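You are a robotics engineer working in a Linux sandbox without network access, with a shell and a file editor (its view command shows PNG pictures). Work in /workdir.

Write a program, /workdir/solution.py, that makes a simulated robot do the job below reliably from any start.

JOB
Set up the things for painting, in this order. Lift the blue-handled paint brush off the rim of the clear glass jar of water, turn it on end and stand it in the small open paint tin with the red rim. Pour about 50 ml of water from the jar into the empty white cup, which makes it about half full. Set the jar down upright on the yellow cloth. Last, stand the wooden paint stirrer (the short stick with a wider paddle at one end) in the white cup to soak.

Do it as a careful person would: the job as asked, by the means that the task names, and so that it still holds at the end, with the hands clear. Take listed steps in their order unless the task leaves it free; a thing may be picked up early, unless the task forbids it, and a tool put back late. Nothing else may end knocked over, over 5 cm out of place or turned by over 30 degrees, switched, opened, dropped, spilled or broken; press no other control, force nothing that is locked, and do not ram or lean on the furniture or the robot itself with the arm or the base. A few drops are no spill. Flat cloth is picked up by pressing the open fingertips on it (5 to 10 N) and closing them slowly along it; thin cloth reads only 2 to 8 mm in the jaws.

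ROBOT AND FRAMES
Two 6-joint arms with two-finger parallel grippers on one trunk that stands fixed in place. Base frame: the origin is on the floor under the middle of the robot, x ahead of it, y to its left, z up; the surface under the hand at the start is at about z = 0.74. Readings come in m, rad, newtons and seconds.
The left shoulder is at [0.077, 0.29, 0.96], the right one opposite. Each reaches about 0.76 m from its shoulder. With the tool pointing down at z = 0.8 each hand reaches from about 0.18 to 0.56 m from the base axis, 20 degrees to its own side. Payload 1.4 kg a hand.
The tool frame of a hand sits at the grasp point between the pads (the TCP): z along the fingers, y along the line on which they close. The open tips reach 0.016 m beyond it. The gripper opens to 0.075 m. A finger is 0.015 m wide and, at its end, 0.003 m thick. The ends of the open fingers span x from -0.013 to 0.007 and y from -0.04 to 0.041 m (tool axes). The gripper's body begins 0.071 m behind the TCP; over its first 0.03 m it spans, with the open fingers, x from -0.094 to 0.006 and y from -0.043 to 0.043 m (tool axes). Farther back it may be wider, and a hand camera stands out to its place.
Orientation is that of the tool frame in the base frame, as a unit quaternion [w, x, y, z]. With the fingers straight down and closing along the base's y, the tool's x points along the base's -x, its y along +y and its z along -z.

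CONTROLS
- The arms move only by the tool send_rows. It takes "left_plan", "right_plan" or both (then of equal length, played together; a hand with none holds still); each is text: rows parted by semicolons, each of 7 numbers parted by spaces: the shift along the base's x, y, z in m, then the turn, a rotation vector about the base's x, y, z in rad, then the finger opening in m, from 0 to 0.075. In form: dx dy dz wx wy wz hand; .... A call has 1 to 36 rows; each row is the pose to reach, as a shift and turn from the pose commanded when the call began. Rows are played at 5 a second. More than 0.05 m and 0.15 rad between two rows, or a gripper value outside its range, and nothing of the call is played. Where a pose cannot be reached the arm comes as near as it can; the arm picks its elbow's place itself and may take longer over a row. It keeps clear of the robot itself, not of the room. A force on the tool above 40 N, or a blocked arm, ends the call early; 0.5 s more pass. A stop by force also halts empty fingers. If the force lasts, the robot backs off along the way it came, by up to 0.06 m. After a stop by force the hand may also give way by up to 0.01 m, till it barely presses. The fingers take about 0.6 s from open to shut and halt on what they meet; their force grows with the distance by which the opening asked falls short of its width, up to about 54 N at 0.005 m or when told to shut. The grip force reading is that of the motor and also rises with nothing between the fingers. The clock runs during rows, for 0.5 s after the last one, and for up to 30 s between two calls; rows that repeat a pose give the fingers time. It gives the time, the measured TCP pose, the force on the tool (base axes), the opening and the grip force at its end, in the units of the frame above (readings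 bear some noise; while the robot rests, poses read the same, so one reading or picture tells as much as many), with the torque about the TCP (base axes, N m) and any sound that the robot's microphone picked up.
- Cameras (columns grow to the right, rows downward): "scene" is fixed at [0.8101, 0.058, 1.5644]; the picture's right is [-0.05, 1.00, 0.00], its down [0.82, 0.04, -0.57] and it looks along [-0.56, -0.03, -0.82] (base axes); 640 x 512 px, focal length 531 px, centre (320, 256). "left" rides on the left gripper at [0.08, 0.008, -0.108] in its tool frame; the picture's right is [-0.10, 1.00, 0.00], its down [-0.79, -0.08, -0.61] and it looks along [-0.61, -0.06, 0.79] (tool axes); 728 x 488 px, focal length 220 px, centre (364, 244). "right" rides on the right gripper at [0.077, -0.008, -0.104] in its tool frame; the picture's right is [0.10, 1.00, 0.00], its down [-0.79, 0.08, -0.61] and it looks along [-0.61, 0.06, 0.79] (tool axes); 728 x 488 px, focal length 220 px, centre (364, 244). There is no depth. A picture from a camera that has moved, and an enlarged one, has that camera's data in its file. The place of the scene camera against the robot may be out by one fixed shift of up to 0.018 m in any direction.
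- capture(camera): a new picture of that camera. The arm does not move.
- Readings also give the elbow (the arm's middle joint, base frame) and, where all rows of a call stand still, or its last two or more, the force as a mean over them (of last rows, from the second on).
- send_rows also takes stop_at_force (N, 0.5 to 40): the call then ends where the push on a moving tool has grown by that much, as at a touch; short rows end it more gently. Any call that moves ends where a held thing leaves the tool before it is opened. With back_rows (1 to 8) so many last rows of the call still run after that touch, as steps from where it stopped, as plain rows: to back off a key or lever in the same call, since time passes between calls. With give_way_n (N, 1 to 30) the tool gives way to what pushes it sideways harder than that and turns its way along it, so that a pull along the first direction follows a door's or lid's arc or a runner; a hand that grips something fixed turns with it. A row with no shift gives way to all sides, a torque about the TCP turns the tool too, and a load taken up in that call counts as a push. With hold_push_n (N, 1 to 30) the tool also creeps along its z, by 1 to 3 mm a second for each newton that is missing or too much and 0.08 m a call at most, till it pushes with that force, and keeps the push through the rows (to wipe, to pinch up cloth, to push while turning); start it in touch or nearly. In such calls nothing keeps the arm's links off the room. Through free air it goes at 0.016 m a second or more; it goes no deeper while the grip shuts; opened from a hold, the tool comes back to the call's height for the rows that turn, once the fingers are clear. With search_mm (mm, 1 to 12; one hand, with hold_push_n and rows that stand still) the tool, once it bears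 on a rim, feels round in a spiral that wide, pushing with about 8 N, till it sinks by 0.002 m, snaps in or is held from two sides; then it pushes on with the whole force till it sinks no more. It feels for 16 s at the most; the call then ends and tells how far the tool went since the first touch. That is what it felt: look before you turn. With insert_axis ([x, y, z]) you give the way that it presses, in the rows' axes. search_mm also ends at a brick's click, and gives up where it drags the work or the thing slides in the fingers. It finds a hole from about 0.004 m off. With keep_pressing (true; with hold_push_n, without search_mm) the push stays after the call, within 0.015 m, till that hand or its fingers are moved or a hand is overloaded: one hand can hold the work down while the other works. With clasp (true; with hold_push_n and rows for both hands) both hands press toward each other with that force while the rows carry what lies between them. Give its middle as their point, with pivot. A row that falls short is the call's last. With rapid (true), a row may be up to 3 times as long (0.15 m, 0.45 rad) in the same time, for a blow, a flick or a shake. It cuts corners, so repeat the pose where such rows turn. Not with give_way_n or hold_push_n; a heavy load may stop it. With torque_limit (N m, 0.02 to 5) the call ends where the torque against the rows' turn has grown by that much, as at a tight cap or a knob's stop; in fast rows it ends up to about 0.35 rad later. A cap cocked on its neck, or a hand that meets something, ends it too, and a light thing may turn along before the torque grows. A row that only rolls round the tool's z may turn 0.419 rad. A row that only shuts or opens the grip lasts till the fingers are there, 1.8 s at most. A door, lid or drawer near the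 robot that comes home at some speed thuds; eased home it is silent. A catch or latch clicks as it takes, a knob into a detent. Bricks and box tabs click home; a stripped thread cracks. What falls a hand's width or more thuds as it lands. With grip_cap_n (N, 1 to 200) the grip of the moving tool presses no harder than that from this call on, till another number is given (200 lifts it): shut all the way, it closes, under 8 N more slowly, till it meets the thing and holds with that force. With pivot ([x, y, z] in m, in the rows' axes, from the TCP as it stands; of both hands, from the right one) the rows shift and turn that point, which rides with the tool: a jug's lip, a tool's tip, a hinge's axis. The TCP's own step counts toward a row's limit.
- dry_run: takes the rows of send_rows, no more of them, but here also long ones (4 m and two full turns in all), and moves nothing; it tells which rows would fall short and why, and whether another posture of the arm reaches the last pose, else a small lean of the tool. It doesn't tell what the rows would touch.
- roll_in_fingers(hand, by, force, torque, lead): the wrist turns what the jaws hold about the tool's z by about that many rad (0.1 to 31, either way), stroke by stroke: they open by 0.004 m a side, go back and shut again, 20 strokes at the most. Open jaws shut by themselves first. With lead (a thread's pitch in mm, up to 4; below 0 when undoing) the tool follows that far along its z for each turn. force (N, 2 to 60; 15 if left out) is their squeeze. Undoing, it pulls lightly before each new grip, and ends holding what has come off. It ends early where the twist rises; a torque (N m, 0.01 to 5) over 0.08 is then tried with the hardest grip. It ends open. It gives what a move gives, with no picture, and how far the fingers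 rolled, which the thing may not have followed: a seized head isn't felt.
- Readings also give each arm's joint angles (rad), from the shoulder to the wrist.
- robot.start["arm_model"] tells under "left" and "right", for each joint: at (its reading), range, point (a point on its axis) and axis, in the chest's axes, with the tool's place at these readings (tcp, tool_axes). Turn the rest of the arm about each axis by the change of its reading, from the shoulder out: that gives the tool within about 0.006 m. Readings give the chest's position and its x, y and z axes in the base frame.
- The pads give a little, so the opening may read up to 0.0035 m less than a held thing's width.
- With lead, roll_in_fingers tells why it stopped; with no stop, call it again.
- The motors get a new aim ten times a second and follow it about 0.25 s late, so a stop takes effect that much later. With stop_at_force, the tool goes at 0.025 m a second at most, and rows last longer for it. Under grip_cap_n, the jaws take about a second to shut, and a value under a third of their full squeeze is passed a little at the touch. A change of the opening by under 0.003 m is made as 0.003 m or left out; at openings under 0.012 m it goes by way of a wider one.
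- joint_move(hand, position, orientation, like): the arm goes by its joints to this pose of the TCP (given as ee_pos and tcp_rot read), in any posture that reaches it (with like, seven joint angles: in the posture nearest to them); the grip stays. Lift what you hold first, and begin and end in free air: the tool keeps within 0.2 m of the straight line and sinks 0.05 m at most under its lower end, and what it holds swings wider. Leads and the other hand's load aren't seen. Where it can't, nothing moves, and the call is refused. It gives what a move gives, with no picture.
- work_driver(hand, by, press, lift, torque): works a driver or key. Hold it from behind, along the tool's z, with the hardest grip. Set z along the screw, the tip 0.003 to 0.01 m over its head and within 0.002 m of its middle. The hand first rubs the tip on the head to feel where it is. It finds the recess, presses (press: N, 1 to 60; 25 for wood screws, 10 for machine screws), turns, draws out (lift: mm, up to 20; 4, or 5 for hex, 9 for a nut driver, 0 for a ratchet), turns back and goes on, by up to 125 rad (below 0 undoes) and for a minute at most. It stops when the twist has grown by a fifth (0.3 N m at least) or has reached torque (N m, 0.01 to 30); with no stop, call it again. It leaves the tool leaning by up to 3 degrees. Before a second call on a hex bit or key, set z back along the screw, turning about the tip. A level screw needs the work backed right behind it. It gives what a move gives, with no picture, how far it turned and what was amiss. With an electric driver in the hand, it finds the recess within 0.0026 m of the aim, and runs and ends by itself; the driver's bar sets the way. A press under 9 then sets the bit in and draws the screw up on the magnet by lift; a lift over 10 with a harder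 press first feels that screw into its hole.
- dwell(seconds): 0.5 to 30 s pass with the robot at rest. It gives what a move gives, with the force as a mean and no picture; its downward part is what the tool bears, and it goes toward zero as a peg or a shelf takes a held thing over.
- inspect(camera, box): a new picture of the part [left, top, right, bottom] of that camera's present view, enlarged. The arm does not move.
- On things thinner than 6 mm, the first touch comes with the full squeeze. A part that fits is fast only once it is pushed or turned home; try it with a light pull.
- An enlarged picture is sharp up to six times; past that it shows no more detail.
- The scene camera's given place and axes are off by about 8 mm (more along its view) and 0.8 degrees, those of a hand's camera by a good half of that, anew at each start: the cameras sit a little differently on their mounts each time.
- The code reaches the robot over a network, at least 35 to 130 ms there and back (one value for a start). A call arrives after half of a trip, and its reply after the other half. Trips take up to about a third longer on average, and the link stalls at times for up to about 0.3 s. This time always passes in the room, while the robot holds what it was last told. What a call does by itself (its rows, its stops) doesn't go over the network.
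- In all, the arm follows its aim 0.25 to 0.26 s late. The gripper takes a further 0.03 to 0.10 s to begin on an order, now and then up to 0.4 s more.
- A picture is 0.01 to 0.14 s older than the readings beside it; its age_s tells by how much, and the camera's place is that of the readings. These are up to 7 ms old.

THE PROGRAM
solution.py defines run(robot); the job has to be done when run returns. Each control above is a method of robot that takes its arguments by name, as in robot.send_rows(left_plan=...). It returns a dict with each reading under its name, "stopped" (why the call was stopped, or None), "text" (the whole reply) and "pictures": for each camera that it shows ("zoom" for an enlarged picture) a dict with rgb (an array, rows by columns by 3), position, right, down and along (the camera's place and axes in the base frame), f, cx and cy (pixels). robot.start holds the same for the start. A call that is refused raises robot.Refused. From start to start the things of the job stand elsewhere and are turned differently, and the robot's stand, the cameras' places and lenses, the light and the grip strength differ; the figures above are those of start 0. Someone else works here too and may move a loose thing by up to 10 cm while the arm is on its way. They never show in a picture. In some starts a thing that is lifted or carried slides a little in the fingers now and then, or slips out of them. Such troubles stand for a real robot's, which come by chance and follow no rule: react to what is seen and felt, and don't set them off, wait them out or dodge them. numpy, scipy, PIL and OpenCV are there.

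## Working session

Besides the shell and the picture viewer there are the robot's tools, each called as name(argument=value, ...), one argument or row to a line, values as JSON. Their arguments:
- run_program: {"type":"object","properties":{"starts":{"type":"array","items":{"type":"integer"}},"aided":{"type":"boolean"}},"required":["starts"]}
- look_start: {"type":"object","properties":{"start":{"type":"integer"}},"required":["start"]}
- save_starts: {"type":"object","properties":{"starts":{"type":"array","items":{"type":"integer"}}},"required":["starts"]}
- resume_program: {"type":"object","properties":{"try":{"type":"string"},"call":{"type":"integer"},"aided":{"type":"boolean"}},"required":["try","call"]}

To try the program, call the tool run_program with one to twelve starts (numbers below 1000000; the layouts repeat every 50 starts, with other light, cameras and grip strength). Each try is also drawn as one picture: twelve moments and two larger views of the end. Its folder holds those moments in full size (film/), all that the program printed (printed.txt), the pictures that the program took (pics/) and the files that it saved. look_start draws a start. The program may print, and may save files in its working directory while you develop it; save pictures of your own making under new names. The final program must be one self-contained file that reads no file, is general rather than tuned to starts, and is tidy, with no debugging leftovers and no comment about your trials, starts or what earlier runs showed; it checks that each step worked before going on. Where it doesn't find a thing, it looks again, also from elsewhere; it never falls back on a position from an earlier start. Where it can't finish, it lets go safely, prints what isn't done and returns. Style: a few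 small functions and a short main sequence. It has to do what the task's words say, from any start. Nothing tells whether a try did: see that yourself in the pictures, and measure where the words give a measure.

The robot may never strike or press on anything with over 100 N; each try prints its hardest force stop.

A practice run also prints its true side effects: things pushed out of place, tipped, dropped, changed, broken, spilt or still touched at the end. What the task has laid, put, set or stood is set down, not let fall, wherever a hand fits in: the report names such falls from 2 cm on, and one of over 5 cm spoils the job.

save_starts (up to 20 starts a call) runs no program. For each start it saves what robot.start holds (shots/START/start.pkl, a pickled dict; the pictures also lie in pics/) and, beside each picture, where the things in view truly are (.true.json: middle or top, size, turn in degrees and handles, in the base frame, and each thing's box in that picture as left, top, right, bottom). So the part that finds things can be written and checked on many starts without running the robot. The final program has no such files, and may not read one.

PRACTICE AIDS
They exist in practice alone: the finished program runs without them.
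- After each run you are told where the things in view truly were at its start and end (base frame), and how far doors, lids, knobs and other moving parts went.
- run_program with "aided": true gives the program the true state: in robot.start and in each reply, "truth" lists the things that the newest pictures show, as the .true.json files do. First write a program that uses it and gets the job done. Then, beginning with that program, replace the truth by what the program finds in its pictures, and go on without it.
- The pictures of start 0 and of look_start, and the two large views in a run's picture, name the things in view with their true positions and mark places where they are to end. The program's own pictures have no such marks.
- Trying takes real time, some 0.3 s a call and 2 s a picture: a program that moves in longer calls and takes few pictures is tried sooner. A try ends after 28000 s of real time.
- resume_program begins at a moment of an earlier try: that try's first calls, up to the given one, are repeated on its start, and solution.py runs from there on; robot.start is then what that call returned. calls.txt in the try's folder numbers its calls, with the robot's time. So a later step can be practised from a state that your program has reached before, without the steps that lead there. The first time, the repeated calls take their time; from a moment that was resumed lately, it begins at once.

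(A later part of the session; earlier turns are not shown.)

```bash
cd /workdir/dev; cat parts/10_geometry.py parts/20_arm.py parts/30_views.py
```

```text
"""Sets up the things for painting: brush into the tin, 50 ml of water into the
cup, jar onto the cloth, stirrer into the cup.

The arms' readings and the cameras' stated places are only roughly right, so the
program first calibrates them against one another on the grain of the bench.
Things are then found by matching their outlines in the pictures, and each grasp
is picked from many candidates for reach and clearance.
"""
import contextlib
import functools
import itertools

import cv2
import numpy as np
from scipy.optimize import least_squares
from scipy.spatial.transform import Rotation

BENCH = 0.74
X, Y, Z = np.eye(3)
rad, inv = np.radians, np.linalg.inv


class Trouble(Exception):
    """A step cannot be done."""


class Retry(Exception):
    """Something has moved, slipped or been in the way; the step may be tried anew."""


class Awkward(Retry):
    """The arm cannot go on as it stands; what it holds has to be put down first."""


# ---------------------------------------------------------------- geometry

def unit(v):
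    return v / (np.linalg.norm(v, axis=-1, keepdims=True) + 1e-12)


def frame(place=(0, 0, 0), turn=np.eye(3)):
    """4x4 poses from places and rotation matrices."""
    place, turn = np.asarray(place, float), np.asarray(turn, float)
    pose = np.zeros(np.broadcast_shapes(place.shape[:-1], turn.shape[:-2]) + (4, 4))
    pose[..., :3, :3], pose[..., :3, 3], pose[..., 3, 3] = turn, place, 1
    return pose


def pointing(place, z, toward):
    """A pose with the given z axis, and its x axis as near to a direction as can be."""
    y = unit(np.cross(z, toward))
    return frame(place, np.stack([np.cross(y, z), y, z], 1))


def spin(axis, angle):
    """Poses turned about coordinate axis 0, 1 or 2."""
    i, j = (axis + 1) % 3, (axis + 2) % 3
    pose = np.zeros(np.shape(angle) + (4, 4))
    pose[..., axis, axis] = pose[..., 3, 3] = 1
    pose[..., i, i] = pose[..., j, j] = np.cos(angle)
    pose[..., j, i], pose[..., i, j] = np.sin(angle), -np.sin(angle)
    return pose


def nudge(six):
    """Poses from shifts and rotation vectors."""
    return frame(six[..., :3], Rotation.from_rotvec(six[..., 3:]).as_matrix())


def slide(x=0, y=0, z=0):
    """Poses that are only shifted."""
    return frame(np.stack(np.broadcast_arrays(x, y, z), -1))


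def raised(pose, height):
    return slide(z=height) @ pose


def backed(tool, distance):
    return tool @ slide(z=-np.asarray(distance))


def apply(pose, points):
    return np.asarray(points) @ np.swapaxes(pose[..., :3, :3], -1, -2) + pose[..., None, :3, 3]


def gap(start, end):
    """Shift and rotation vector, in base axes, that lead from one pose to another."""
    turn = Rotation.from_matrix(end[..., :3, :3] @ np.swapaxes(start[..., :3, :3], -1, -2))
    return end[..., :3, 3] - start[..., :3, 3], turn.as_rotvec()


def between(start, end, count):
    """Evenly spaced poses on the straight way from start to end, or to each of several ends."""
    part = np.linspace(0, 1, count)[:, None]
    shift, turn = (part * whole[..., None, :] for whole in gap(start, end))
    turn = Rotation.from_rotvec(turn.reshape(-1, 3)).as_matrix().reshape(turn.shape + (3,))
    return frame(start[:3, 3] + shift, turn @ start[:3, :3])


def grid(*ranges):
    """All combinations of the given values, one flat array for each range."""
    return [values.ravel() for values in np.meshgrid(*ranges, indexing='ij')]


def span(reach, step):
    return np.arange(-round(reach / step), round(reach / step) + 1) * step


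# ---------------------------------------------------------------- the arms

# Joints: base yaw, shoulder, elbow, wrist pitch, wrist yaw, roll; each with its axis,
# its place on the link before it, and the mass and centre of the link that it moves.
LINKS = [(2, (0, 0, 0), 0.0, (0, 0, 0)),
         (1, (0.02, 0, 0), 1.4, (0, 0, 0.132)),
         (1, (0, 0, 0.264), 1.0, (-0.03, 0, 0.122)),
         (1, (-0.06, 0, 0.245), 0.45, (0, 0, 0.037)),
         (0, (0, 0, 0.074), 0.37, (0, 0, 0.02)),
         (2, (0, 0, 0), 0.6, (0, 0, 0.07))]
WRIST_TO_TCP = np.array([0.044, 0, 0.1663])
LOWEST = np.array([-2.5, -1.53, 0.04, -1.535, -1.535, -2.059])
HIGHEST = np.array([2.5, 2.05, 3.05, 1.535, 1.535, 2.059])
FRICTION = rad([0.24, 0.55, 0.45, 0.40, 0.28, 0.26])    # how far a reading trails its command
PLAY = rad([0.13, 0.06, 0.0, 0.02, 0.06, 0.03])         # how far a link trails its reading
GIVE = rad([0.0, 0.04, 0.10, 0.45, 1.0, 0.0])           # how far a link sags per N m
OPEN = 0.075


def chain(base, joints):
    """The poses of the six links, and last that of the tool."""
    poses = [base]
    for j, (axis, place, _, _) in enumerate(LINKS):
        poses.append(poses[-1] @ frame(place) @ spin(axis, joints[..., j]))
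    return poses[1:] + [poses[-1] @ frame(WRIST_TO_TCP)]


def unchain(base, tool):
    """The joints, elbow up, that give these tool poses; NaN where out of reach."""
    local = inv(base) @ tool
    wrist = local[..., :3, 3] - local[..., :3, :3] @ WRIST_TO_TCP
    yaw = np.arctan2(wrist[..., 1], wrist[..., 0])
    turn = spin(2, -yaw) @ local
    pitch = (np.arctan2(turn[..., 0, 2], turn[..., 2, 2]) + 1) % (2 * np.pi) - 1
    out = np.hypot(wrist[..., 0], wrist[..., 1]) - 0.02 - 0.074 * np.sin(pitch)
    up = wrist[..., 2] - 0.074 * np.cos(pitch)
    upper, fore = 0.264, np.hypot(0.06, 0.245)
    cosine = (out ** 2 + up ** 2 - upper ** 2 - fore ** 2) / (2 * upper * fore)
    bend = np.arccos(np.where(abs(cosine) <= 1, cosine, np.nan))
    shoulder = np.arctan2(out, up) - np.arctan2(fore * np.sin(bend), upper + fore * cosine)
    elbow = bend + np.arctan2(0.06, 0.245)
    return np.stack([yaw, shoulder, elbow, pitch - shoulder - elbow,
                     -np.arcsin(np.clip(turn[..., 1, 2], -1, 1)),
                     np.arctan2(turn[..., 1, 0], turn[..., 1, 1])], -1)


def sag(joints, load):
    """How far each link hangs beyond its reading, with this many kg in the hand."""
    poses = chain(np.eye(4), joints)
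    weights = [(mass, apply(pose, [centre])[..., 0, :]) for pose, (_, _, mass, centre) in zip(poses, LINKS)]
    weights.append((load, poses[-1][..., :3, 3]))
    torques = [sum(9.81 * mass * np.cross(Z, at - poses[j][..., :3, 3]) for mass, at in weights[j:])
               * poses[j][..., :3, LINKS[j][0]] for j in range(6)]
    return GIVE * np.stack(torques, -2).sum(-1)


def leeway(joints):
    """The angle left to the nearest joint limit or to a stretched elbow."""
    room = np.minimum(joints - LOWEST, HIGHEST - joints).min(-1)
    return np.nan_to_num(np.minimum(room, joints[..., 2] - 0.45), nan=-1.0)


class Arm:
    """One arm. Its joints are those of the readings; its poses are the calibrated ones."""

    def __init__(self, robot, name):
        self.robot, self.name = robot, name
        self.side = 1 if name == 'right' else -1
        self.stated_base = frame((0.06, -0.3 * self.side, 0.96))
        self.errors = np.zeros(18)      # joint zeros, base pose, camera pose
        self.trend = np.zeros(6)        # which way each joint last moved
        self.opening = OPEN
        self.held = None                # the shape in the fingers, and its pose in the tool's frame
        self.read(robot.start)
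        stated_tool = chain(self.stated_base, self.joints)[-1]
        self.stated_mount = inv(stated_tool) @ stated_pose(robot.start['pictures'][name])

    def read(self, reply):
        angles = np.array(reply[self.name + '_joint angles'])[[0, 1, 3, 4, 5, 6]]
        self.joints = (angles - [0, 0, 0, 0, np.pi / 2, 0]) * self.mirror()
        self.width = reply[self.name + '_width']

    def mirror(self):
        return np.array([self.side, 1, 1, 1, self.side, self.side])

    def base(self):
        return self.stated_base @ nudge(self.errors[6:12])

    def mount(self):
        return self.stated_mount @ nudge(self.errors[12:])

    @property
    def load(self):
        return self.held[0].mass if self.held else 0.0

    def bent(self):
        """The joints as they stand now, short of their unknown zeros."""
        return self.joints + sag(self.joints, self.load) - PLAY * self.trend

    def links(self, joints):
        return chain(self.base(), joints + self.errors[:6] + sag(joints, self.load))

    def pose(self):
        return chain(self.base(), self.bent() + self.errors[:6])[-1]

    def held_pose(self):
        return self.pose() @ self.held[1]

    def solve(self, tool):
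        joints = unchain(self.base(), tool) - self.errors[:6]
        return joints - sag(joints, self.load)

    def rows_for(self, path, speed):
        """Respaces a path of joints to rows that start and end gently."""
        tools = chain(self.stated_base, path)[-1]
        shift, turn = (np.linalg.norm(part, axis=-1) for part in gap(tools[:-1], tools[1:]))
        length = np.r_[0, np.cumsum(np.maximum(shift / 0.034, turn / 0.1) / speed + 1e-6)]
        part = np.linspace(0, 1, int(1.25 * length[-1]) + 2)[1:]
        at = length[-1] * (part - 0.25 * np.sin(2 * np.pi * part) / (2 * np.pi))
        return np.stack([np.interp(at, length, values) for values in path.T], -1)

    def send(self, rows, **options):
        """Plays rows of joints, each pushed on by as much as friction will hold it back."""
        start = chain(self.stated_base, self.joints + FRICTION * self.trend)[-1]
        aims, last = [], self.joints
        for row in rows:
            moving = abs(row - last) > rad(0.15)
            self.trend = np.where(moving, np.sign(row - last), self.trend)
            last = np.where(moving, row, last)
            aims.append(row + FRICTION * self.trend)
        steps = np.hstack(gap(start, chain(self.stated_base, np.array(aims))[-1]))
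        plan = ';'.join(' '.join(f'{value:.5f}' for value in (*step, self.opening)) for step in steps)
        reply = self.robot.send_rows(**{self.name + '_plan': plan}, **options)
        self.read(reply)
        return reply['stopped']

    def play(self, rows):
        """Plays rows of joints and checks that the arm got there with what it held."""
        if not np.isfinite(rows).all():
            raise Retry(f'the {self.name} arm cannot reach that far')
        for part in np.array_split(np.clip(rows, LOWEST, HIGHEST), (len(rows) + 34) // 35):
            stopped = self.send(np.vstack([part, part[-1]]))
            if self.held and self.width < self.held[0].least_width:
                name, self.held = self.held[0].name, None
                raise Retry(f'the {name} has slipped out of the fingers')
            shift, turn = np.linalg.norm(gap(self.pose(), self.links(part[-1])[-1]), axis=1)
            if stopped or shift > 0.035 or turn > rad(12):
                raise Retry(f'the {self.name} arm was held up ({stopped or "it fell short"})')

    def follow(self, path, speed=1.0):
        self.play(self.rows_for(np.vstack([self.joints, path]), speed) if np.isfinite(path).all() else path)

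    def line(self, tool, speed=0.5):
        self.follow(self.solve(between(self.pose(), tool, 25)[1:]), speed)

    def reach(self, tool, speed):
        """Goes straight to a pose and corrects what is left over; tells how far off it remains."""
        for attempt in range(3):
            self.line(tool, speed)
            left = np.linalg.norm(gap(self.pose(), tool)[0])
            if left < 0.002 or (attempt and left > 0.008):
                break
        return left

    def touch_down(self, depth, drift=(0, 0, 0)):
        """Sinks by small steps, with a sideways drift, till the hand gets no lower; tells whether it met anything."""
        start, sunk = self.pose(), [0.0]
        while sunk[-1] < depth and len(sunk) < 30:
            self.line(frame((drift - Z) * (sunk[-1] + 0.003)) @ start, 0.2)
            sunk.append(start[2, 3] - self.pose()[2, 3])
            if len(sunk) > 2 and sunk[-1] - sunk[-3] < 0.0022:
                return True
        return False

    def grip(self, opening):
        self.opening = opening
        self.send([self.joints] * 4, grip_cap_n=40)


# ---------------------------------------------------------------- pictures

def stated_pose(picture):
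    axes = np.stack([picture['right'], picture['down'], picture['along']], 1)
    return frame(picture['position'], Rotation.from_matrix(axes).as_matrix())


def blur(image, sigma):
    return cv2.GaussianBlur(image, (0, 0), sigma)


def pick(image, pixels):
    return cv2.remap(image, pixels.astype(np.float32), None, cv2.INTER_LINEAR)


class View:
    """A picture with its camera's pose."""

    def __init__(self, picture, pose, balance=1.0):
        self.rgb = (picture['rgb'] / balance).astype(np.float32)
        self.lens = np.array([[picture['f'], 0, picture['cx'] - 0.5],
                              [0, picture['f'], picture['cy'] - 0.5], [0, 0, 1]])
        self.pose, self.weight = pose, 1.0
        self.open = np.ones(self.rgb.shape[:2], np.float32)     # 0 where something is known to be in the way

    @property
    def eye(self):
        return self.pose[:3, 3]

    def tones(self):
        """Images in which a step of 1 is a clear edge of one colour, and one of the edges' directions."""
        r, g, b = np.moveaxis(self.rgb, 2, 0)
        total = r + g + b + 60
        light = np.log(total / 3)
        tan = np.maximum(np.minimum(r - b, 2.2 * (g - b) - 0.6 * (r - b)), 0) / 0.06 / np.minimum(total, 450)
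        red, blue, yellow = (np.maximum(image, 0) / total for image in (
            (r - np.maximum(g, b) - abs(g - b)) / 0.12, (b - np.maximum(r, g)) / 0.09,
            (np.minimum(r, g) - b - abs(r - g)) / 0.1))
        plain = 1 - np.clip(red + blue + tan * np.minimum(450 / total, 1) - 0.5, 0, 1)
        above = light - np.percentile(light[::4, ::4], 30)
        stands_out = np.maximum(above, light - 0.1 - blur(cv2.erode(blur(light, 2), np.ones((61, 61))), 8))
        pale, paler = (np.clip(image / 0.5 - 0.3, 0, 1.3) * (1 - np.clip(blue - 0.5, 0, 1)) for image in (above, stands_out))
        glare = np.clip((np.minimum(r, g) - 225) / 15, 0, 1)      # has lost its colour
        wood = paler * cv2.dilate(np.clip(tan, 0.7 * glare, 1.3), np.ones((5, 5))) * np.clip(2 - yellow, 0, 1)
        dx, dy = (cv2.Sobel(blur(light, 0.7), -1, *order) for order in ((1, 0), (0, 1)))
        steep = dx ** 2 + dy ** 2
        return {'red': red, 'blue': blue, 'yellow': yellow, 'pale': pale, 'wood': wood,
                'white': above * plain / 0.55, 'bright': np.maximum(above * plain - 0.5, 0) / 0.35,
                'water': above * plain / 0.2,
                'line': np.dstack([dy ** 2 - dx ** 2, -2 * dx * dy]) / (steep + 6 * np.median(steep) + 1e-4)[..., None]}

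    def depth(self, points):
        return (points - self.eye) @ self.pose[:3, 2]

    def overlooks(self, points, flattest=3.2):
        """Whether points are seen steeply enough from above."""
        return np.linalg.norm(points - self.eye, axis=-1) < flattest * (self.eye[2] - points[..., 2])

    def hide(self, centres, radii):
        """Marks the outline of a body, given as balls, as being in the way."""
        angle = rad(np.arange(0, 360, 45))
        ring = np.c_[np.cos(angle), np.sin(angle)] @ self.pose[:3, :2].T
        points = (centres[:, None] + np.reshape(radii, (-1, 1, 1)) * ring).reshape(-1, 3)
        pixels = self.project(points[self.depth(points) > 0.015])
        if len(pixels):
            cv2.fillConvexPoly(self.open, cv2.convexHull(np.clip(pixels, -2e4, 2e4).astype(np.int32)), 0)

    def project(self, points):
        """Pixel places of points; far outside the picture for those behind the camera."""
        seen = (points - self.eye) @ (self.pose[:3, :3] @ self.lens.T)
        return np.where(seen[..., 2:] > 0.01, seen[..., :2] / np.maximum(seen[..., 2:], 0.01), -1e4)

    def ground(self, pixels, height=BENCH):
        """Where the rays through these pixels meet a level."""
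        rays = np.c_[pixels, np.ones(len(pixels))] @ (self.pose[:3, :3] @ inv(self.lens)).T
        return self.eye + rays * (height - self.eye[2]) / rays[:, 2:]

    def sample(self, image, points):
        """An image's values where it shows points given as rows by columns by 3."""
        return pick(image, self.project(points))


CELL = 0.0015
PLAN = np.stack(np.meshgrid(np.arange(0.12, 0.9, CELL), np.arange(-0.55, 0.6, CELL), [BENCH], indexing='ij'), -1)[:, :, 0]


def cell_of(points):
    return (points[..., :2] - PLAN[0, 0, :2]) / CELL


def colour_cast(view):
    """The tint that the camera gives to the dark grey bench."""
    colours = view.sample(blur(view.rgb, 1.5), PLAN[60:400:4, 100:650:4]).reshape(-1, 3)
    colours = colours[colours.min(1) > 5]
    colours = colours[colours.sum(1) < np.percentile(colours.sum(1), 60)]
    return np.median(colours / colours.mean(1, keepdims=True), 0)


def bare_bench(view):
    """Which pixels show something dark, grey and smooth."""
    rgb = blur(view.rgb, 1.0)
    light = np.log(rgb.mean(2) + 10)
    edge = np.hypot(cv2.Sobel(light, -1, 1, 0), cv2.Sobel(light, -1, 0, 1)) / 8
    bare = (edge < 0.075) & (np.ptp(rgb, axis=2) < 0.33 * (rgb.mean(2) + 25)) & (rgb.mean(2) < 175)
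    return cv2.erode(bare.astype(np.float32), np.ones((3, 3)))


def grain(view):
    """The mottling of the bench as seen from straight above, and where it is seen."""
    bare = ((view.sample(bare_bench(view), PLAN) > 0.99) & view.overlooks(PLAN)).astype(np.float32)
    light = view.sample(np.log(blur(view.rgb, 1.0).mean(2) + 10), PLAN) * bare
    fine, coarse = (blur(light, sigma) / (blur(bare, sigma) + 1e-4) for sigma in (1.3, 6))
    detail = (fine - coarse) * bare
    spread = np.sqrt(blur(detail ** 2, 10) / (blur(bare, 10) + 1e-4))
    return np.clip(detail / (spread + 0.006), -2.5, 2.5), bare


def peak_offset(before, peak, after):
    return (before - after) / (2 * (before + after - 2 * peak) - 1e-9)


def match_grain(view, reference, reach, half=22):
    """Points on the bench where the view puts them, and where the reference does."""
    (detail, bare), (known, known_bare) = grain(view), reference
    known = np.pad(known, reach)
    pairs = []
    for i, j in itertools.product(*(range(0, size - 2 * half, half) for size in bare.shape)):
        patch = np.s_[i:i + 2 * half, j:j + 2 * half]
        shared = bare[patch] * known_bare[patch]
        if shared.mean() < 0.4:
            continue
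        window = known[i:i + 2 * (half + reach), j:j + 2 * (half + reach)]
        fit = cv2.matchTemplate(window, detail[patch], cv2.TM_CCORR_NORMED)
        _, best, _, (b, a) = cv2.minMaxLoc(fit)
        if best > 0.4 and 0 < min(a, b) and max(a, b) < 2 * reach:
            shift = a - reach + peak_offset(*fit[a - 1:a + 2, b]), b - reach + peak_offset(*fit[a, b - 1:b + 2]), 0
            middle = np.average(PLAN[patch].reshape(-1, 3), 0, shared.ravel())
            pairs.append((middle, middle + CELL * np.array(shift)))
    return np.reshape(pairs, (-1, 2, 3))


def agreeing(pairs, within):
    """Those pairs that one mapping of the plane explains, if there are enough of them."""
    if len(pairs) >= 12:
        _, good = cv2.findHomography(1e3 * pairs[:, 0, :2], 1e3 * pairs[:, 1, :2], cv2.RANSAC, 1e3 * within)
        if good is not None and good.sum() >= max(12, 0.3 * len(pairs)):
            return pairs[good.ravel() > 0]
    return pairs[:0]
```

```bash
cd /workdir/dev; cat parts/40_rig.py parts/50_outline.py parts/60_bench.py
```

```text
# ---------------------------------------------------------------- calibration

ARM_DOUBT = np.r_[0.02, 0.02, 0.02, 0.05, 0.04, 0.04,           # joint zeros
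                  0.008, 0.005, 0.004, 0.006, 0.014, 0.002,     # base pose
                  0.005, 0.005, 0.007, 0.008, 0.008, 0.008]     # camera pose
SCENE_DOUBT = np.r_[[0.015] * 3, [0.014] * 3]


class Rig:
    """Both arms and the three cameras, brought into one frame."""

    def __init__(self, robot):
        self.robot = robot
        self.arms = [Arm(robot, 'left'), Arm(robot, 'right')]
        self.pictures = dict(robot.start['pictures'])
        self.casts = {name: colour_cast(View(picture, stated_pose(picture)))
                      for name, picture in self.pictures.items()}
        self.scene_errors = np.zeros(6)
        self.bench_view = None
        self.sightings = []

    def other(self, arm):
        return self.arms[1 - self.arms.index(arm)]

    def camera_pose(self, arm=None):
        if arm:
            return arm.pose() @ arm.mount()
        return stated_pose(self.pictures['scene']) @ nudge(self.scene_errors)

    def faces(self, arm, point):
        """Whether a point lies in the field of a hand's camera; the scene camera always counts."""
        x, y, z = apply(inv(self.camera_pose(arm)), [point])[0]
        return not arm or (abs(x) < 1.6 * z and abs(y) < 1.1 * z)

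    def look(self, arm=None, at=None, size=0.1):
        """A picture from a hand's or the scene camera, enlarged round a point if one is given."""
        name, pose = arm.name if arm else 'scene', self.camera_pose(arm)
        if at is None:
            picture = self.robot.capture(camera=name)['pictures'][name]
        else:
            whole = View(self.pictures[name], pose)
            full = np.array(whole.rgb.shape[1::-1])
            pixels = whole.lens[0, 0] * size / max((at - whole.eye) @ pose[:3, 2], 0.05)
            box = full * np.clip(pixels / full[1], 1 / 6, 0.95)
            corner = np.clip(whole.project(at) - box / 2, 0, full - box)
            picture = self.robot.inspect(camera=name, box=[int(v) for v in (*corner, *(corner + box))])['pictures']['zoom']
        return View(picture, pose, self.casts[name])

    def sight(self, arm):
        """Keeps a picture of the bench from where the hand is now."""
        view = self.look(arm)
        for centres, radii in bodies(arm, with_camera=False)[:2]:
            view.hide(centres, radii + 0.003)
        self.sightings.append({'arm': arm, 'joints': arm.bent(), 'view': view})

    def adopt(self, errors):
        self.arms[0].errors, self.arms[1].errors, self.scene_errors = np.split(errors, [18, 36])
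        self.bench_view.pose = self.camera_pose()
        for arm in self.arms:
            own = [sighting for sighting in self.sightings if sighting['arm'] is arm]
            joints = np.array([sighting['joints'] for sighting in own]) + arm.errors[:6]
            for sighting, pose in zip(own, chain(arm.base(), joints)[-1] @ arm.mount()):
                sighting['view'].pose = pose

    def refit(self, reach, within, only=None):
        """Matches the sightings to the scene picture and fits all errors to the matches."""
        reference = grain(self.bench_view)
        for sighting in only or self.sightings:
            pairs = agreeing(match_grain(sighting['view'], reference, reach), within)
            sighting['pixels'] = sighting['view'].project(pairs[:, 0]), self.bench_view.project(pairs[:, 1])
        doubt = np.r_[ARM_DOUBT, ARM_DOUBT, SCENE_DOUBT]

        def misfit(errors):
            self.adopt(errors)
            pixels = np.concatenate([(s['view'].project(self.bench_view.ground(s['pixels'][1])) - s['pixels'][0]).ravel()
                                     for s in self.sightings])
            return np.r_[pixels / (1 + pixels ** 2) ** 0.25 / 2, errors / doubt]

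        start = np.r_[self.arms[0].errors, self.arms[1].errors, self.scene_errors]
        fit = least_squares(misfit, start, x_scale=doubt, max_nfev=25, ftol=1e-4)
        self.adopt(fit.x)
        return np.median(abs(fit.fun[:-len(doubt)])) * 2

    def matched(self, arm):
        return sum(len(s['pixels'][0]) >= 25 for s in self.sightings if s['arm'] is arm)


PARK = np.array([-0.1, -0.5, 1.85, 1.3, 0, 0])
SURVEY = np.array([[0.03, -0.06, 2.23, 0.72, -0.81, 0.5], [0.16, 0.16, 1.83, 1.28, 0.19, 1.9],
                   [0.54, 0.78, 0.89, 1.28, -0.41, 1.01], [0.61, 0.69, 1.22, 1.33, 0.71, -0.4],
                   [1.35, 0.43, 1.73, 1.28, 0.76, -1.26], [0.81, 0.23, 2.03, 0.84, 0.6, -1.54],
                   [1.2, 0.0, 2.44, -0.43, 0.17, -1.8], [0.68, -0.72, 2.46, 0.79, -0.22, -1.87]])


def calibrate(rig):
    """Shows the bench to each hand's camera from several postures and fits the rig to it."""
    for arm in rig.arms:
        arm.follow([PARK * arm.mirror()])
    rig.bench_view = rig.look()
    for arm in rig.arms:
        for joints in [*SURVEY, PARK]:
            arm.follow([joints * arm.mirror()])
            rig.sight(arm)
    for reach, within in ((45, 0.006), (16, 0.004), (5, 0.002)):
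        misfit = rig.refit(reach, within)
    if misfit > 1 or min(rig.matched(arm) for arm in rig.arms) < 4:
        raise Trouble('the cameras could not be calibrated on the bench')


# ---------------------------------------------------------------- outlines
#
# A thing's pose has its origin at the foot (for a stick: the working end) and its z along the
# thing. Its outline is a list of edges: points, directions and tone. The points are given along
# the thing's axis, across the line of sight, and toward the camera. The directions lead out of
# the tone; for a 'line', which may be light or dark, they run along it.

def arc(radius, height, middle, half, tone, outward=1):
    """Part of a circle about the axis; angles are degrees from the side that faces the camera."""
    angle = rad(np.linspace(middle - half, middle + half, half // 6))
    out = np.c_[0 * angle, np.sin(angle), np.cos(angle)]
    normals = outward * (out - np.cos(angle)[:, None] * X) * [0.7, 1, 0.7]
    return radius * out + height * X, np.cross(X, out) if tone == 'line' else normals, tone


def flanks(foot, head, count, tone, vague=1):
    """Both sides between two (radius, height) pairs; vague ones are felt for in longer steps."""
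    radius, height = np.linspace(foot, head, count).T
    sign = np.repeat([1, -1], count)
    points = np.c_[np.tile(height, 2), np.tile(radius, 2) * sign, 0 * sign]
    return points, np.outer(vague * sign, X if tone == 'line' else Y), tone


def end(height, half, outward, tone):
    across = np.linspace(-half, half, 5)
    return np.outer(across, Y) + height * X, np.tile(outward * X, (5, 1)), tone


class Shape:
    """A vessel, or a stick if the colour of its handle is given."""

    def __init__(self, name, radius, length, detail, enough, edges, sure=None, colour=None, mass=0.0, slope=0.0):
        self.name, self.radius, self.length, self.edges, self.colour = name, radius, length, edges, colour
        self.detail, self.enough = detail, enough       # size of its finest feature; score that counts as found
        self.sure = sure or enough                      # the same at a new place, where it may be a lookalike
        self.slope = slope                              # by which a stick lies toward its thinner end
        self.mass, self.least_width = mass, 0.0016 if colour else 1.7 * radius
        angle, height = grid(rad(np.arange(0, 360, 120 if colour else 45)), np.linspace(0, length, 9 if colour else 4))
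        self.skin = np.c_[radius * np.cos(angle), radius * np.sin(angle), height]

    def middle(self, pose):
        return pose[..., :3, 3] + pose[..., :3, 2] * self.length / 2

    def distance(self, pose, points):
        local = apply(inv(pose), points)
        out = np.hypot(local[..., 0], local[..., 1]) - self.radius
        over = abs(local[..., 2] - self.length / 2) - self.length / 2
        return np.hypot(np.maximum(out, 0), np.maximum(over, 0)) + np.minimum(np.maximum(out, over), 0)


CUP = Shape('cup', 0.027, 0.060, detail=0.002, enough=0.6, sure=0.68, edges=[
    arc(0.027, 0.060, 180, 90, 'bright'), arc(0.0195, 0.0, 0, 65, 'white'),
    flanks((0.0205, 0.008), (0.0265, 0.055), 7, 'white')])
TIN = Shape('tin', 0.028, 0.045, detail=0.0015, enough=0.55, edges=[
    arc(0.028, 0.045, 180, 120, 'red'), arc(0.0253, 0.045, 0, 80, 'red', -1), arc(0.0253, 0.045, 0, 60, 'white'),
    arc(0.0255, 0.040, 180, 60, 'red', -1), arc(0.0267, 0.004, 0, 50, 'red')])
JAR = Shape('jar', 0.032, 0.085, detail=0.0018, enough=0.45, mass=0.3, edges=[
    arc(0.0274, 0.085, 0, 175, 'line'), arc(0.0305, 0.003, 0, 80, 'line'),
    flanks((0.0315, 0.008), (0.0318, 0.068), 9, 'line'),
    arc(0.0295, 0.003, 0, 60, 'water'), flanks((0.0295, 0.006), (0.0295, 0.03), 4, 'water')])
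BRUSH = Shape('brush', 0.008, 0.158, detail=0.0025, enough=0.55, colour='blue', slope=rad(0.8), edges=[
    flanks((0.006, 0.054), (0.0045, 0.154), 12, 'blue'), end(0.050, 0.003, -1, 'blue'), end(0.158, 0.002, 1, 'blue'),
    flanks((0.007, 0.008), (0.007, 0.042), 4, 'pale', vague=3), end(0.0, 0.003, -1, 'pale')])
STIRRER = Shape('stirrer', 0.005, 0.122, detail=0.002, enough=0.58, sure=0.65, colour='wood', edges=[
    flanks((0.004, 0.030), (0.004, 0.118), 11, 'wood'), flanks((0.007, 0.003), (0.007, 0.021), 4, 'wood'),
    end(0.0, 0.003, -1, 'wood'), end(0.122, 0.002, 1, 'wood')])
HANDLE = {stick: Shape(stick.name, stick.radius, stick.length, stick.detail, enough, [
    flanks((0.0045, stick.length - 0.05), (0.0042, stick.length - 0.004), 9, stick.colour),
    end(stick.length, 0.002, 1, stick.colour)]) for stick, enough in ((BRUSH, 0.75), (STIRRER, 0.45))}


def fits(view, edges, poses, step):
    """For each pose, how well the picture shows the edges (-1 to 1), and what part of them it could show."""
    pixels = step * view.lens[0, 0] / max(np.median(view.depth(poses[:, :3, 3])), 0.08)
    images = {tone: blur(view.tones[tone], max(0.55 * pixels, 0.5)) for _, _, tone in edges}
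    total = np.zeros((2, len(poses)))
    for part in (slice(first, first + 3000) for first in range(0, len(poses), 3000)):
        feet, axes = poses[part, :3, 3], poses[part, :3, 2]
        across = unit(np.cross(view.eye - feet, axes))
        bases = np.stack([axes, across, np.cross(axes, across)], 1)
        for points, directions, tone in edges:
            inside, outside = (view.project(feet[:, None] + (points + sign * step * directions) @ bases) for sign in (-1, 1))
            if tone == 'line':
                dx, dy = np.moveaxis(unit(outside - inside), 2, 0)
                along = np.dstack([dx ** 2 - dy ** 2, 2 * dx * dy])
                rise = 2.5 * (pick(images[tone], (inside + outside) / 2) * along).sum(2)
            else:
                rise = 1.3 * (pick(images[tone], inside) - pick(images[tone], outside))
            seen = pick(view.open, inside) * pick(view.open, outside)
            total[:, part] += (np.tanh(rise) * seen).sum(1), seen.sum(1)
    return total / sum(len(points) for points, _, _ in edges)


def best_of(views, edges, poses, step):
    """The order of the poses, from the one that fits all views best."""
    return np.argsort(-sum(view.weight * fits(view, edges, poses, step)[0] for view in views))


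def scatter(count, spread):
    return np.random.default_rng(0).uniform(-1, 1, (count, 6)) * spread


def refine(views, shape, pose, about, spread):
    """Shifts and turns a pose, in the frame about and by up to spread, till it fits the views best."""
    for count, size, step, keep in ((9000, 1, 1.2, 1), (2000, 0.3, 0.8, 5), (1000, 0.1, 0.6, 20)):
        moves = size * scatter(count, spread)
        best = best_of(views, shape.edges, about @ nudge(moves) @ inv(about) @ pose, step * shape.detail)
        move = nudge(moves[best[:keep]].mean(0))
        pose, about = about @ move @ inv(about) @ pose, about @ move
    return pose


def certainty(views, shape, pose):
    """How well the views, each allowed to be a little out, show the thing; and how much of it they could."""
    poses = nudge(scatter(400, [0.003] * 3 + [0] * 3)) @ pose
    results = [fits(view, shape.edges, poses, 0.7 * shape.detail) for view in views]
    totals, seen = np.transpose([result[:, result[0].argmax()] for result in results])
    weights = [view.weight for view in views]
    return totals @ weights / (seen @ weights + 1e-6) * min(seen.sum() / 0.6, 1), seen.sum()


def propped(views, shape, pose):
    """Fits a stick anew, at any slope, within the plane in which the view that shows it best sees it."""
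    eye = max(views, key=lambda view: certainty([view], shape, pose)[0]).eye
    middle = shape.middle(pose)
    pose = refine(views, shape, pose, pointing(middle, pose[:3, 2], eye - middle), [0.05, 0.002, 0.045, 0.03, 0.6, 0])
    pose = refine(views, shape, pose, pose @ slide(z=shape.length / 2), [0.006, 0.006, 0.01, 0.08, 0.08, 0])
    return pointing(pose[:3, 3], pose[:3, 2], Z)


def lying(shape, middles, headings):
    """Poses of a stick that lies on something level, with x pointing up."""
    return frame(middles) @ (spin(2, headings) @ spin(1, -np.pi / 2 - shape.slope) @ slide(z=-shape.length / 2))


def settled(shape, pose):
    """A stick that is seen nearly level is taken to lie level."""
    x, y, z = pose[:3, 2]
    return lying(shape, shape.middle(pose), np.arctan2(-y, -x)) if abs(z) < 0.14 else pose


def candidates(views, shape, heights, area):
    """Poses in an area of the plan, with a stick's middle or a vessel's foot at these heights."""
    if not shape.colour:
        return frame(PLAN[area & (np.indices(area.shape).sum(0) % 2 == 0)])
    middles = []
    for height in heights:
        places, thin, seen = PLAN + height * Z, 0, 0.5
        for view in views:
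            coloured = view.sample(np.minimum(view.tones[shape.colour], 1.5) * view.open, places)
            thin += view.weight ** 0.5 * cv2.morphologyEx(coloured, cv2.MORPH_TOPHAT, np.ones((15, 15)))
            seen += view.weight ** 0.5 * view.sample(view.open, places)
        thin = (thin / seen * area)[::2, ::2]
        middles += list(places[::2, ::2][thin >= max(0.15, np.sort(thin, None)[-1500])])
    return lying(shape, np.reshape(middles, (-1, 1, 3)), rad(np.arange(0, 360, 3))).reshape(-1, 4, 4)


def likeliest(views, shape, poses, count):
    """Those of the poses, well apart, at which the views look most like the thing."""
    if not len(poses):
        return poses
    totals, seen = sum(view.weight * fits(view, shape.edges, poses, 1.2 * shape.detail) for view in views)
    order, middles, chosen = np.argsort(-totals / (seen + 0.7)), shape.middle(poses), []
    while len(order) and len(chosen) < count:
        chosen.append(order[0])
        order = order[np.linalg.norm(middles - middles[order[0]], axis=1)[order] > 0.035]
    return poses[chosen]


# ---------------------------------------------------------------- the things on the bench

HEADINGS = rad(np.arange(0, 360, 15))
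LOOKOUTS = SURVEY[[1, 3, 5]]
IN_REACH = (abs(PLAN[..., 0] - 0.46) < 0.32) & (abs(PLAN[..., 1]) < 0.48)
LOW_LEVEL = PLAN + 0.022 * Z    # what stays under this is no obstacle


def index_of(points):
    return tuple(np.moveaxis(np.clip(cell_of(points), 0, np.array(PLAN.shape[:2]) - 1).astype(int), -1, 0))


def inset_of(area):
    """How far each place of the plan lies inside an area."""
    return CELL * cv2.distanceTransform(area.astype(np.uint8), cv2.DIST_L2, 5)


def behind_edge(bare):
    """How far each place lies behind the bench's near edge: a long straight line across which it turns bare."""
    best, inland, pitch = 0.3, 1.0, 0.005
    for heading in rad(span(60, 1)):
        depth = PLAN[..., :2] @ [np.cos(heading), np.sin(heading)]
        strips = np.clip(depth[::2, ::2] / pitch, 0, 80).astype(int).ravel()
        cells = np.bincount(strips, minlength=81)
        share = np.bincount(strips, bare[::2, ::2].ravel(), 81) / np.maximum(cells, 1)
        length = cells * (2 * CELL) ** 2 / pitch
        for i in range(7, 74):
            step = (share[i:i + 6].mean() - share[i - 6:i].mean()) * length[i - 6:i + 6].min()
            if step > best:
                best, inland = step, depth - pitch * i
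    return np.minimum(inland, PLAN[..., 0] - 0.22)


class Bench:
    """Where the things are, as last seen."""

    def __init__(self, rig):
        self.rig = rig
        self.places = {}
        self.cloth = None
        self.blocked = []       # tool poses on the way to which a hand has met something
        self.rightings = 0      # how often the brush has been found tipped over in the tin
        self.readings, self.poured = [], 0      # of the water in the jar; millilitres in the cup
        self.clutter = np.ones(PLAN.shape[:2], np.float32)      # distance to the nearest other object
        self.inland = np.ones(PLAN.shape[:2], np.float32)       # distance to the bench's near edge

    def all_places(self):
        held = [(arm.held[0], arm.held_pose()) for arm in self.rig.arms if arm.held]
        return list(self.places.items()) + held

    def views(self, shape=None, point=None, size=None):
        """Pictures round a point from all cameras that face it, with what may hide the shape marked."""
        views = []
        for eye in [None] + self.rig.arms:
            if point is None or self.rig.faces(eye, point):
                view = self.rig.look(eye, point, size)
                far = 9 if point is None else np.linalg.norm(point - view.eye)
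                for centres, radii in [body for arm in self.rig.arms for body in bodies(arm, arm is not eye)]:
                    if np.linalg.norm(centres - view.eye, axis=1).min() < far:
                        view.hide(centres, radii + 0.001)
                for other, pose in self.all_places():
                    if other is not shape and np.linalg.norm(other.middle(pose) - view.eye) < far - 0.01:
                        view.hide(apply(pose, other.skin), 0.001)
                view.weight = np.clip(0.25 / far, 0.5, 1) ** 2 if eye else 1
                views.append(view)
        return views

    def close_views(self, shape, pose):
        return self.views(shape, shape.middle(pose), 0.07 + 0.85 * shape.length)

    def close_look(self, shape, pose):
        """The best fit of a resting thing near a pose, with its certainty and how much of it was in view."""
        views, middle = self.close_views(shape, pose), pose @ slide(z=shape.length / 2)

        def rated(fit):
            score, seen = certainty(views, shape, fit)
            return fit, score * (apply(fit, shape.skin)[:, 2].min() > BENCH - 0.01), seen

        def witnesses(fit):
            return sum(certainty([view], shape, fit)[0] > 0.4 for view in views)

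        if not shape.colour:
            return max((rated(refine(views, shape, pose, middle, [reach, reach, 0, 0, 0, 0])) for reach in (0.005, 0.03)),
                       key=lambda fit: fit[1])
        same, flipped = (rated(refine(views, shape, middle @ spin(0, turn) @ inv(middle) @ pose, middle,
                                      [0, 0.012, 0.05, 0.1, 0, 0])) for turn in (0, np.pi))
        best = flipped if flipped[1] * min(flipped[2] / (same[2] + 1e-6), 1) > same[1] + 0.05 else same
        if 0.2 < best[1] < 0.75:
            slanted = [rated(propped(views, shape, fit[0])) for fit in (same, flipped)]
            better = [fit for fit in slanted if fit[1] > best[1] + 0.12 and witnesses(fit[0]) > 1]
            best = max(better, key=lambda fit: fit[1] * fit[2], default=best)
        return settled(shape, best[0]), *best[1:]

    def search(self, shape, around):
        """Whether a thing is found round a point, or anywhere, on a close look at the likeliest places."""
        area = IN_REACH if around is None else np.linalg.norm((PLAN - around)[..., :2], axis=-1) < 0.14
        if not shape.colour:
            area = area & (self.distance(PLAN, [shape, BRUSH, STIRRER]) > 0.015)
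        views = self.views(shape, around, 0.36)
        heights = (JAR.length + 0.006, 0.03, 0.006) if shape is BRUSH else (0.004,)
        poses = likeliest(views, shape, candidates(views, shape, heights, area), 4)
        pose, score, _ = max((self.close_look(shape, pose) for pose in poses), key=lambda fit: fit[1], default=(None, 0, 0))
        if score >= shape.sure:
            self.places[shape] = pose
        return score >= shape.sure

    def still_there(self, shape):
        """Whether a thing is seen about where it was, and how much of that place is in view."""
        pose, score, seen = self.close_look(shape, self.places[shape])
        if score >= shape.enough:
            self.places[shape] = pose
        return score >= shape.enough, seen

    def outlooks(self, point=None):
        """Stops as the hands are, then with a full hand out of the way to a point, then with free hands at other posts."""
        yield
        for arm in self.rig.arms:
            if arm.held and point is not None:
                uncover(self, arm, point)
                yield
        for joints in [PARK, *LOOKOUTS]:
            for arm in self.rig.arms:
                if not arm.held and go_to_post(self, arm, joints):
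                    yield
                    park(self, arm)

    def find(self, shape):
        """Finds a thing that stands or lies on the bench, wherever it has got to."""
        known = shape in self.places
        point = shape.middle(self.places[shape]) if known else None
        for _ in self.outlooks(point):
            if (known and (self.still_there(shape)[0] or self.search(shape, point))) or self.search(shape, None):
                return self.places[shape]
        raise Trouble(f'the {shape.name} is not to be seen')

    def confirm(self, shape):
        """The place of a thing, looked at once more just before the hand gets there."""
        last = self.places[shape]
        found, seen = self.still_there(shape)
        found = found or (not shape.colour and self.search(shape, shape.middle(last)))
        shift, turn = np.linalg.norm(gap(last, self.places[shape]), axis=1)
        if shift > 0.015 or turn > rad(12) or (not found and seen > 0.4):
            raise Retry(f'the {shape.name} is not where it was')
        return self.places[shape]

    def find_cloth(self):
        """Notes places on the cloth, and how far each is from the cloth's edge."""
        yellow = np.zeros(PLAN.shape[:2], bool)
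        for _ in self.outlooks(self.cloth and self.cloth[0].mean(0)):
            for view in self.views():
                yellow |= (view.sample(blur(view.tones['yellow'], 1), PLAN) > 1) & view.overlooks(PLAN, 2.5)
            inset = inset_of(np.pad(yellow, 1))[1:-1, 1:-1]
            if inset.max() > 0.06:
                good = inset[::10, ::10] > 0.048
                self.cloth = PLAN[::10, ::10][good], inset[::10, ::10][good]
                return
        raise Trouble('the cloth is not to be seen')

    def on_cloth(self, place):
        """Whether what can be seen of the bench all round a place for the jar is yellow."""
        ring = apply(frame(place[:3, 3]) @ spin(2, HEADINGS), [1.25 * JAR.radius * X])
        views = self.views(None, place[:3, 3], 0.16)
        yellow = np.any([view.sample(blur(view.tones['yellow'], 1), ring) > 0.7 for view in views], 0)
        seen = np.any([view.sample(cv2.erode(view.open, np.ones((15, 15))), ring) > 0.9 for view in views], 0)
        return (seen & ~yellow).sum() <= 0.15 * seen.sum()

    def bare_votes(self):
        """For each place, how many views show bare bench or cloth there, and how many show it at all."""
        votes, voters = np.zeros((2, *PLAN.shape[:2]))
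        views = [self.rig.look()] + [sighting.pop('view') for sighting in self.rig.sightings]
        while views:
            view = views.pop()
            for shape, pose in self.places.items():
                view.hide(apply(pose, shape.skin), 0.003)
            seen = (view.sample(view.open, LOW_LEVEL) > 0.99) & view.overlooks(LOW_LEVEL)
            voters += seen
            votes += seen & (view.sample(np.maximum(bare_bench(view), view.tones['yellow'] > 1), LOW_LEVEL) > 0.99)
        return votes, voters

    def map_clutter(self):
        """Notes where the bench begins, and where most views show something on it other than the things of the job."""
        votes, voters = self.bare_votes()
        self.inland = behind_edge(votes / np.maximum(voters, 1))
        free = (votes >= 0.28 * voters) | (PLAN[..., 0] < 0.27) | (self.inland < 0.01)
        for shape, pose in self.places.items():
            free |= shape.distance(pose, LOW_LEVEL) < 0.012
        self.clutter = inset_of(cv2.morphologyEx(free.astype(np.uint8), cv2.MORPH_CLOSE, np.ones((11, 11))))

    def distance(self, points, spare):
        """From points to the nearest thing; other objects are taken to be as high as the tin."""
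        nearest = np.hypot(self.clutter[index_of(points)], np.maximum(points[..., 2] - BENCH - TIN.length, 0))
        for shape, pose in self.places.items():
            if shape not in spare:
                nearest = np.minimum(nearest, shape.distance(pose, points))
        return nearest

    def vacancy(self, points, spare):
        """From points on the bench to the nearest thing, the cloth or the bench's edge."""
        spots, insets = self.cloth
        from_cloth = (np.linalg.norm((points[..., None, :] - spots)[..., :2], axis=-1) - insets).min(-1)
        return np.min([self.distance(points, spare), from_cloth, self.inland[index_of(points)]], 0)
```

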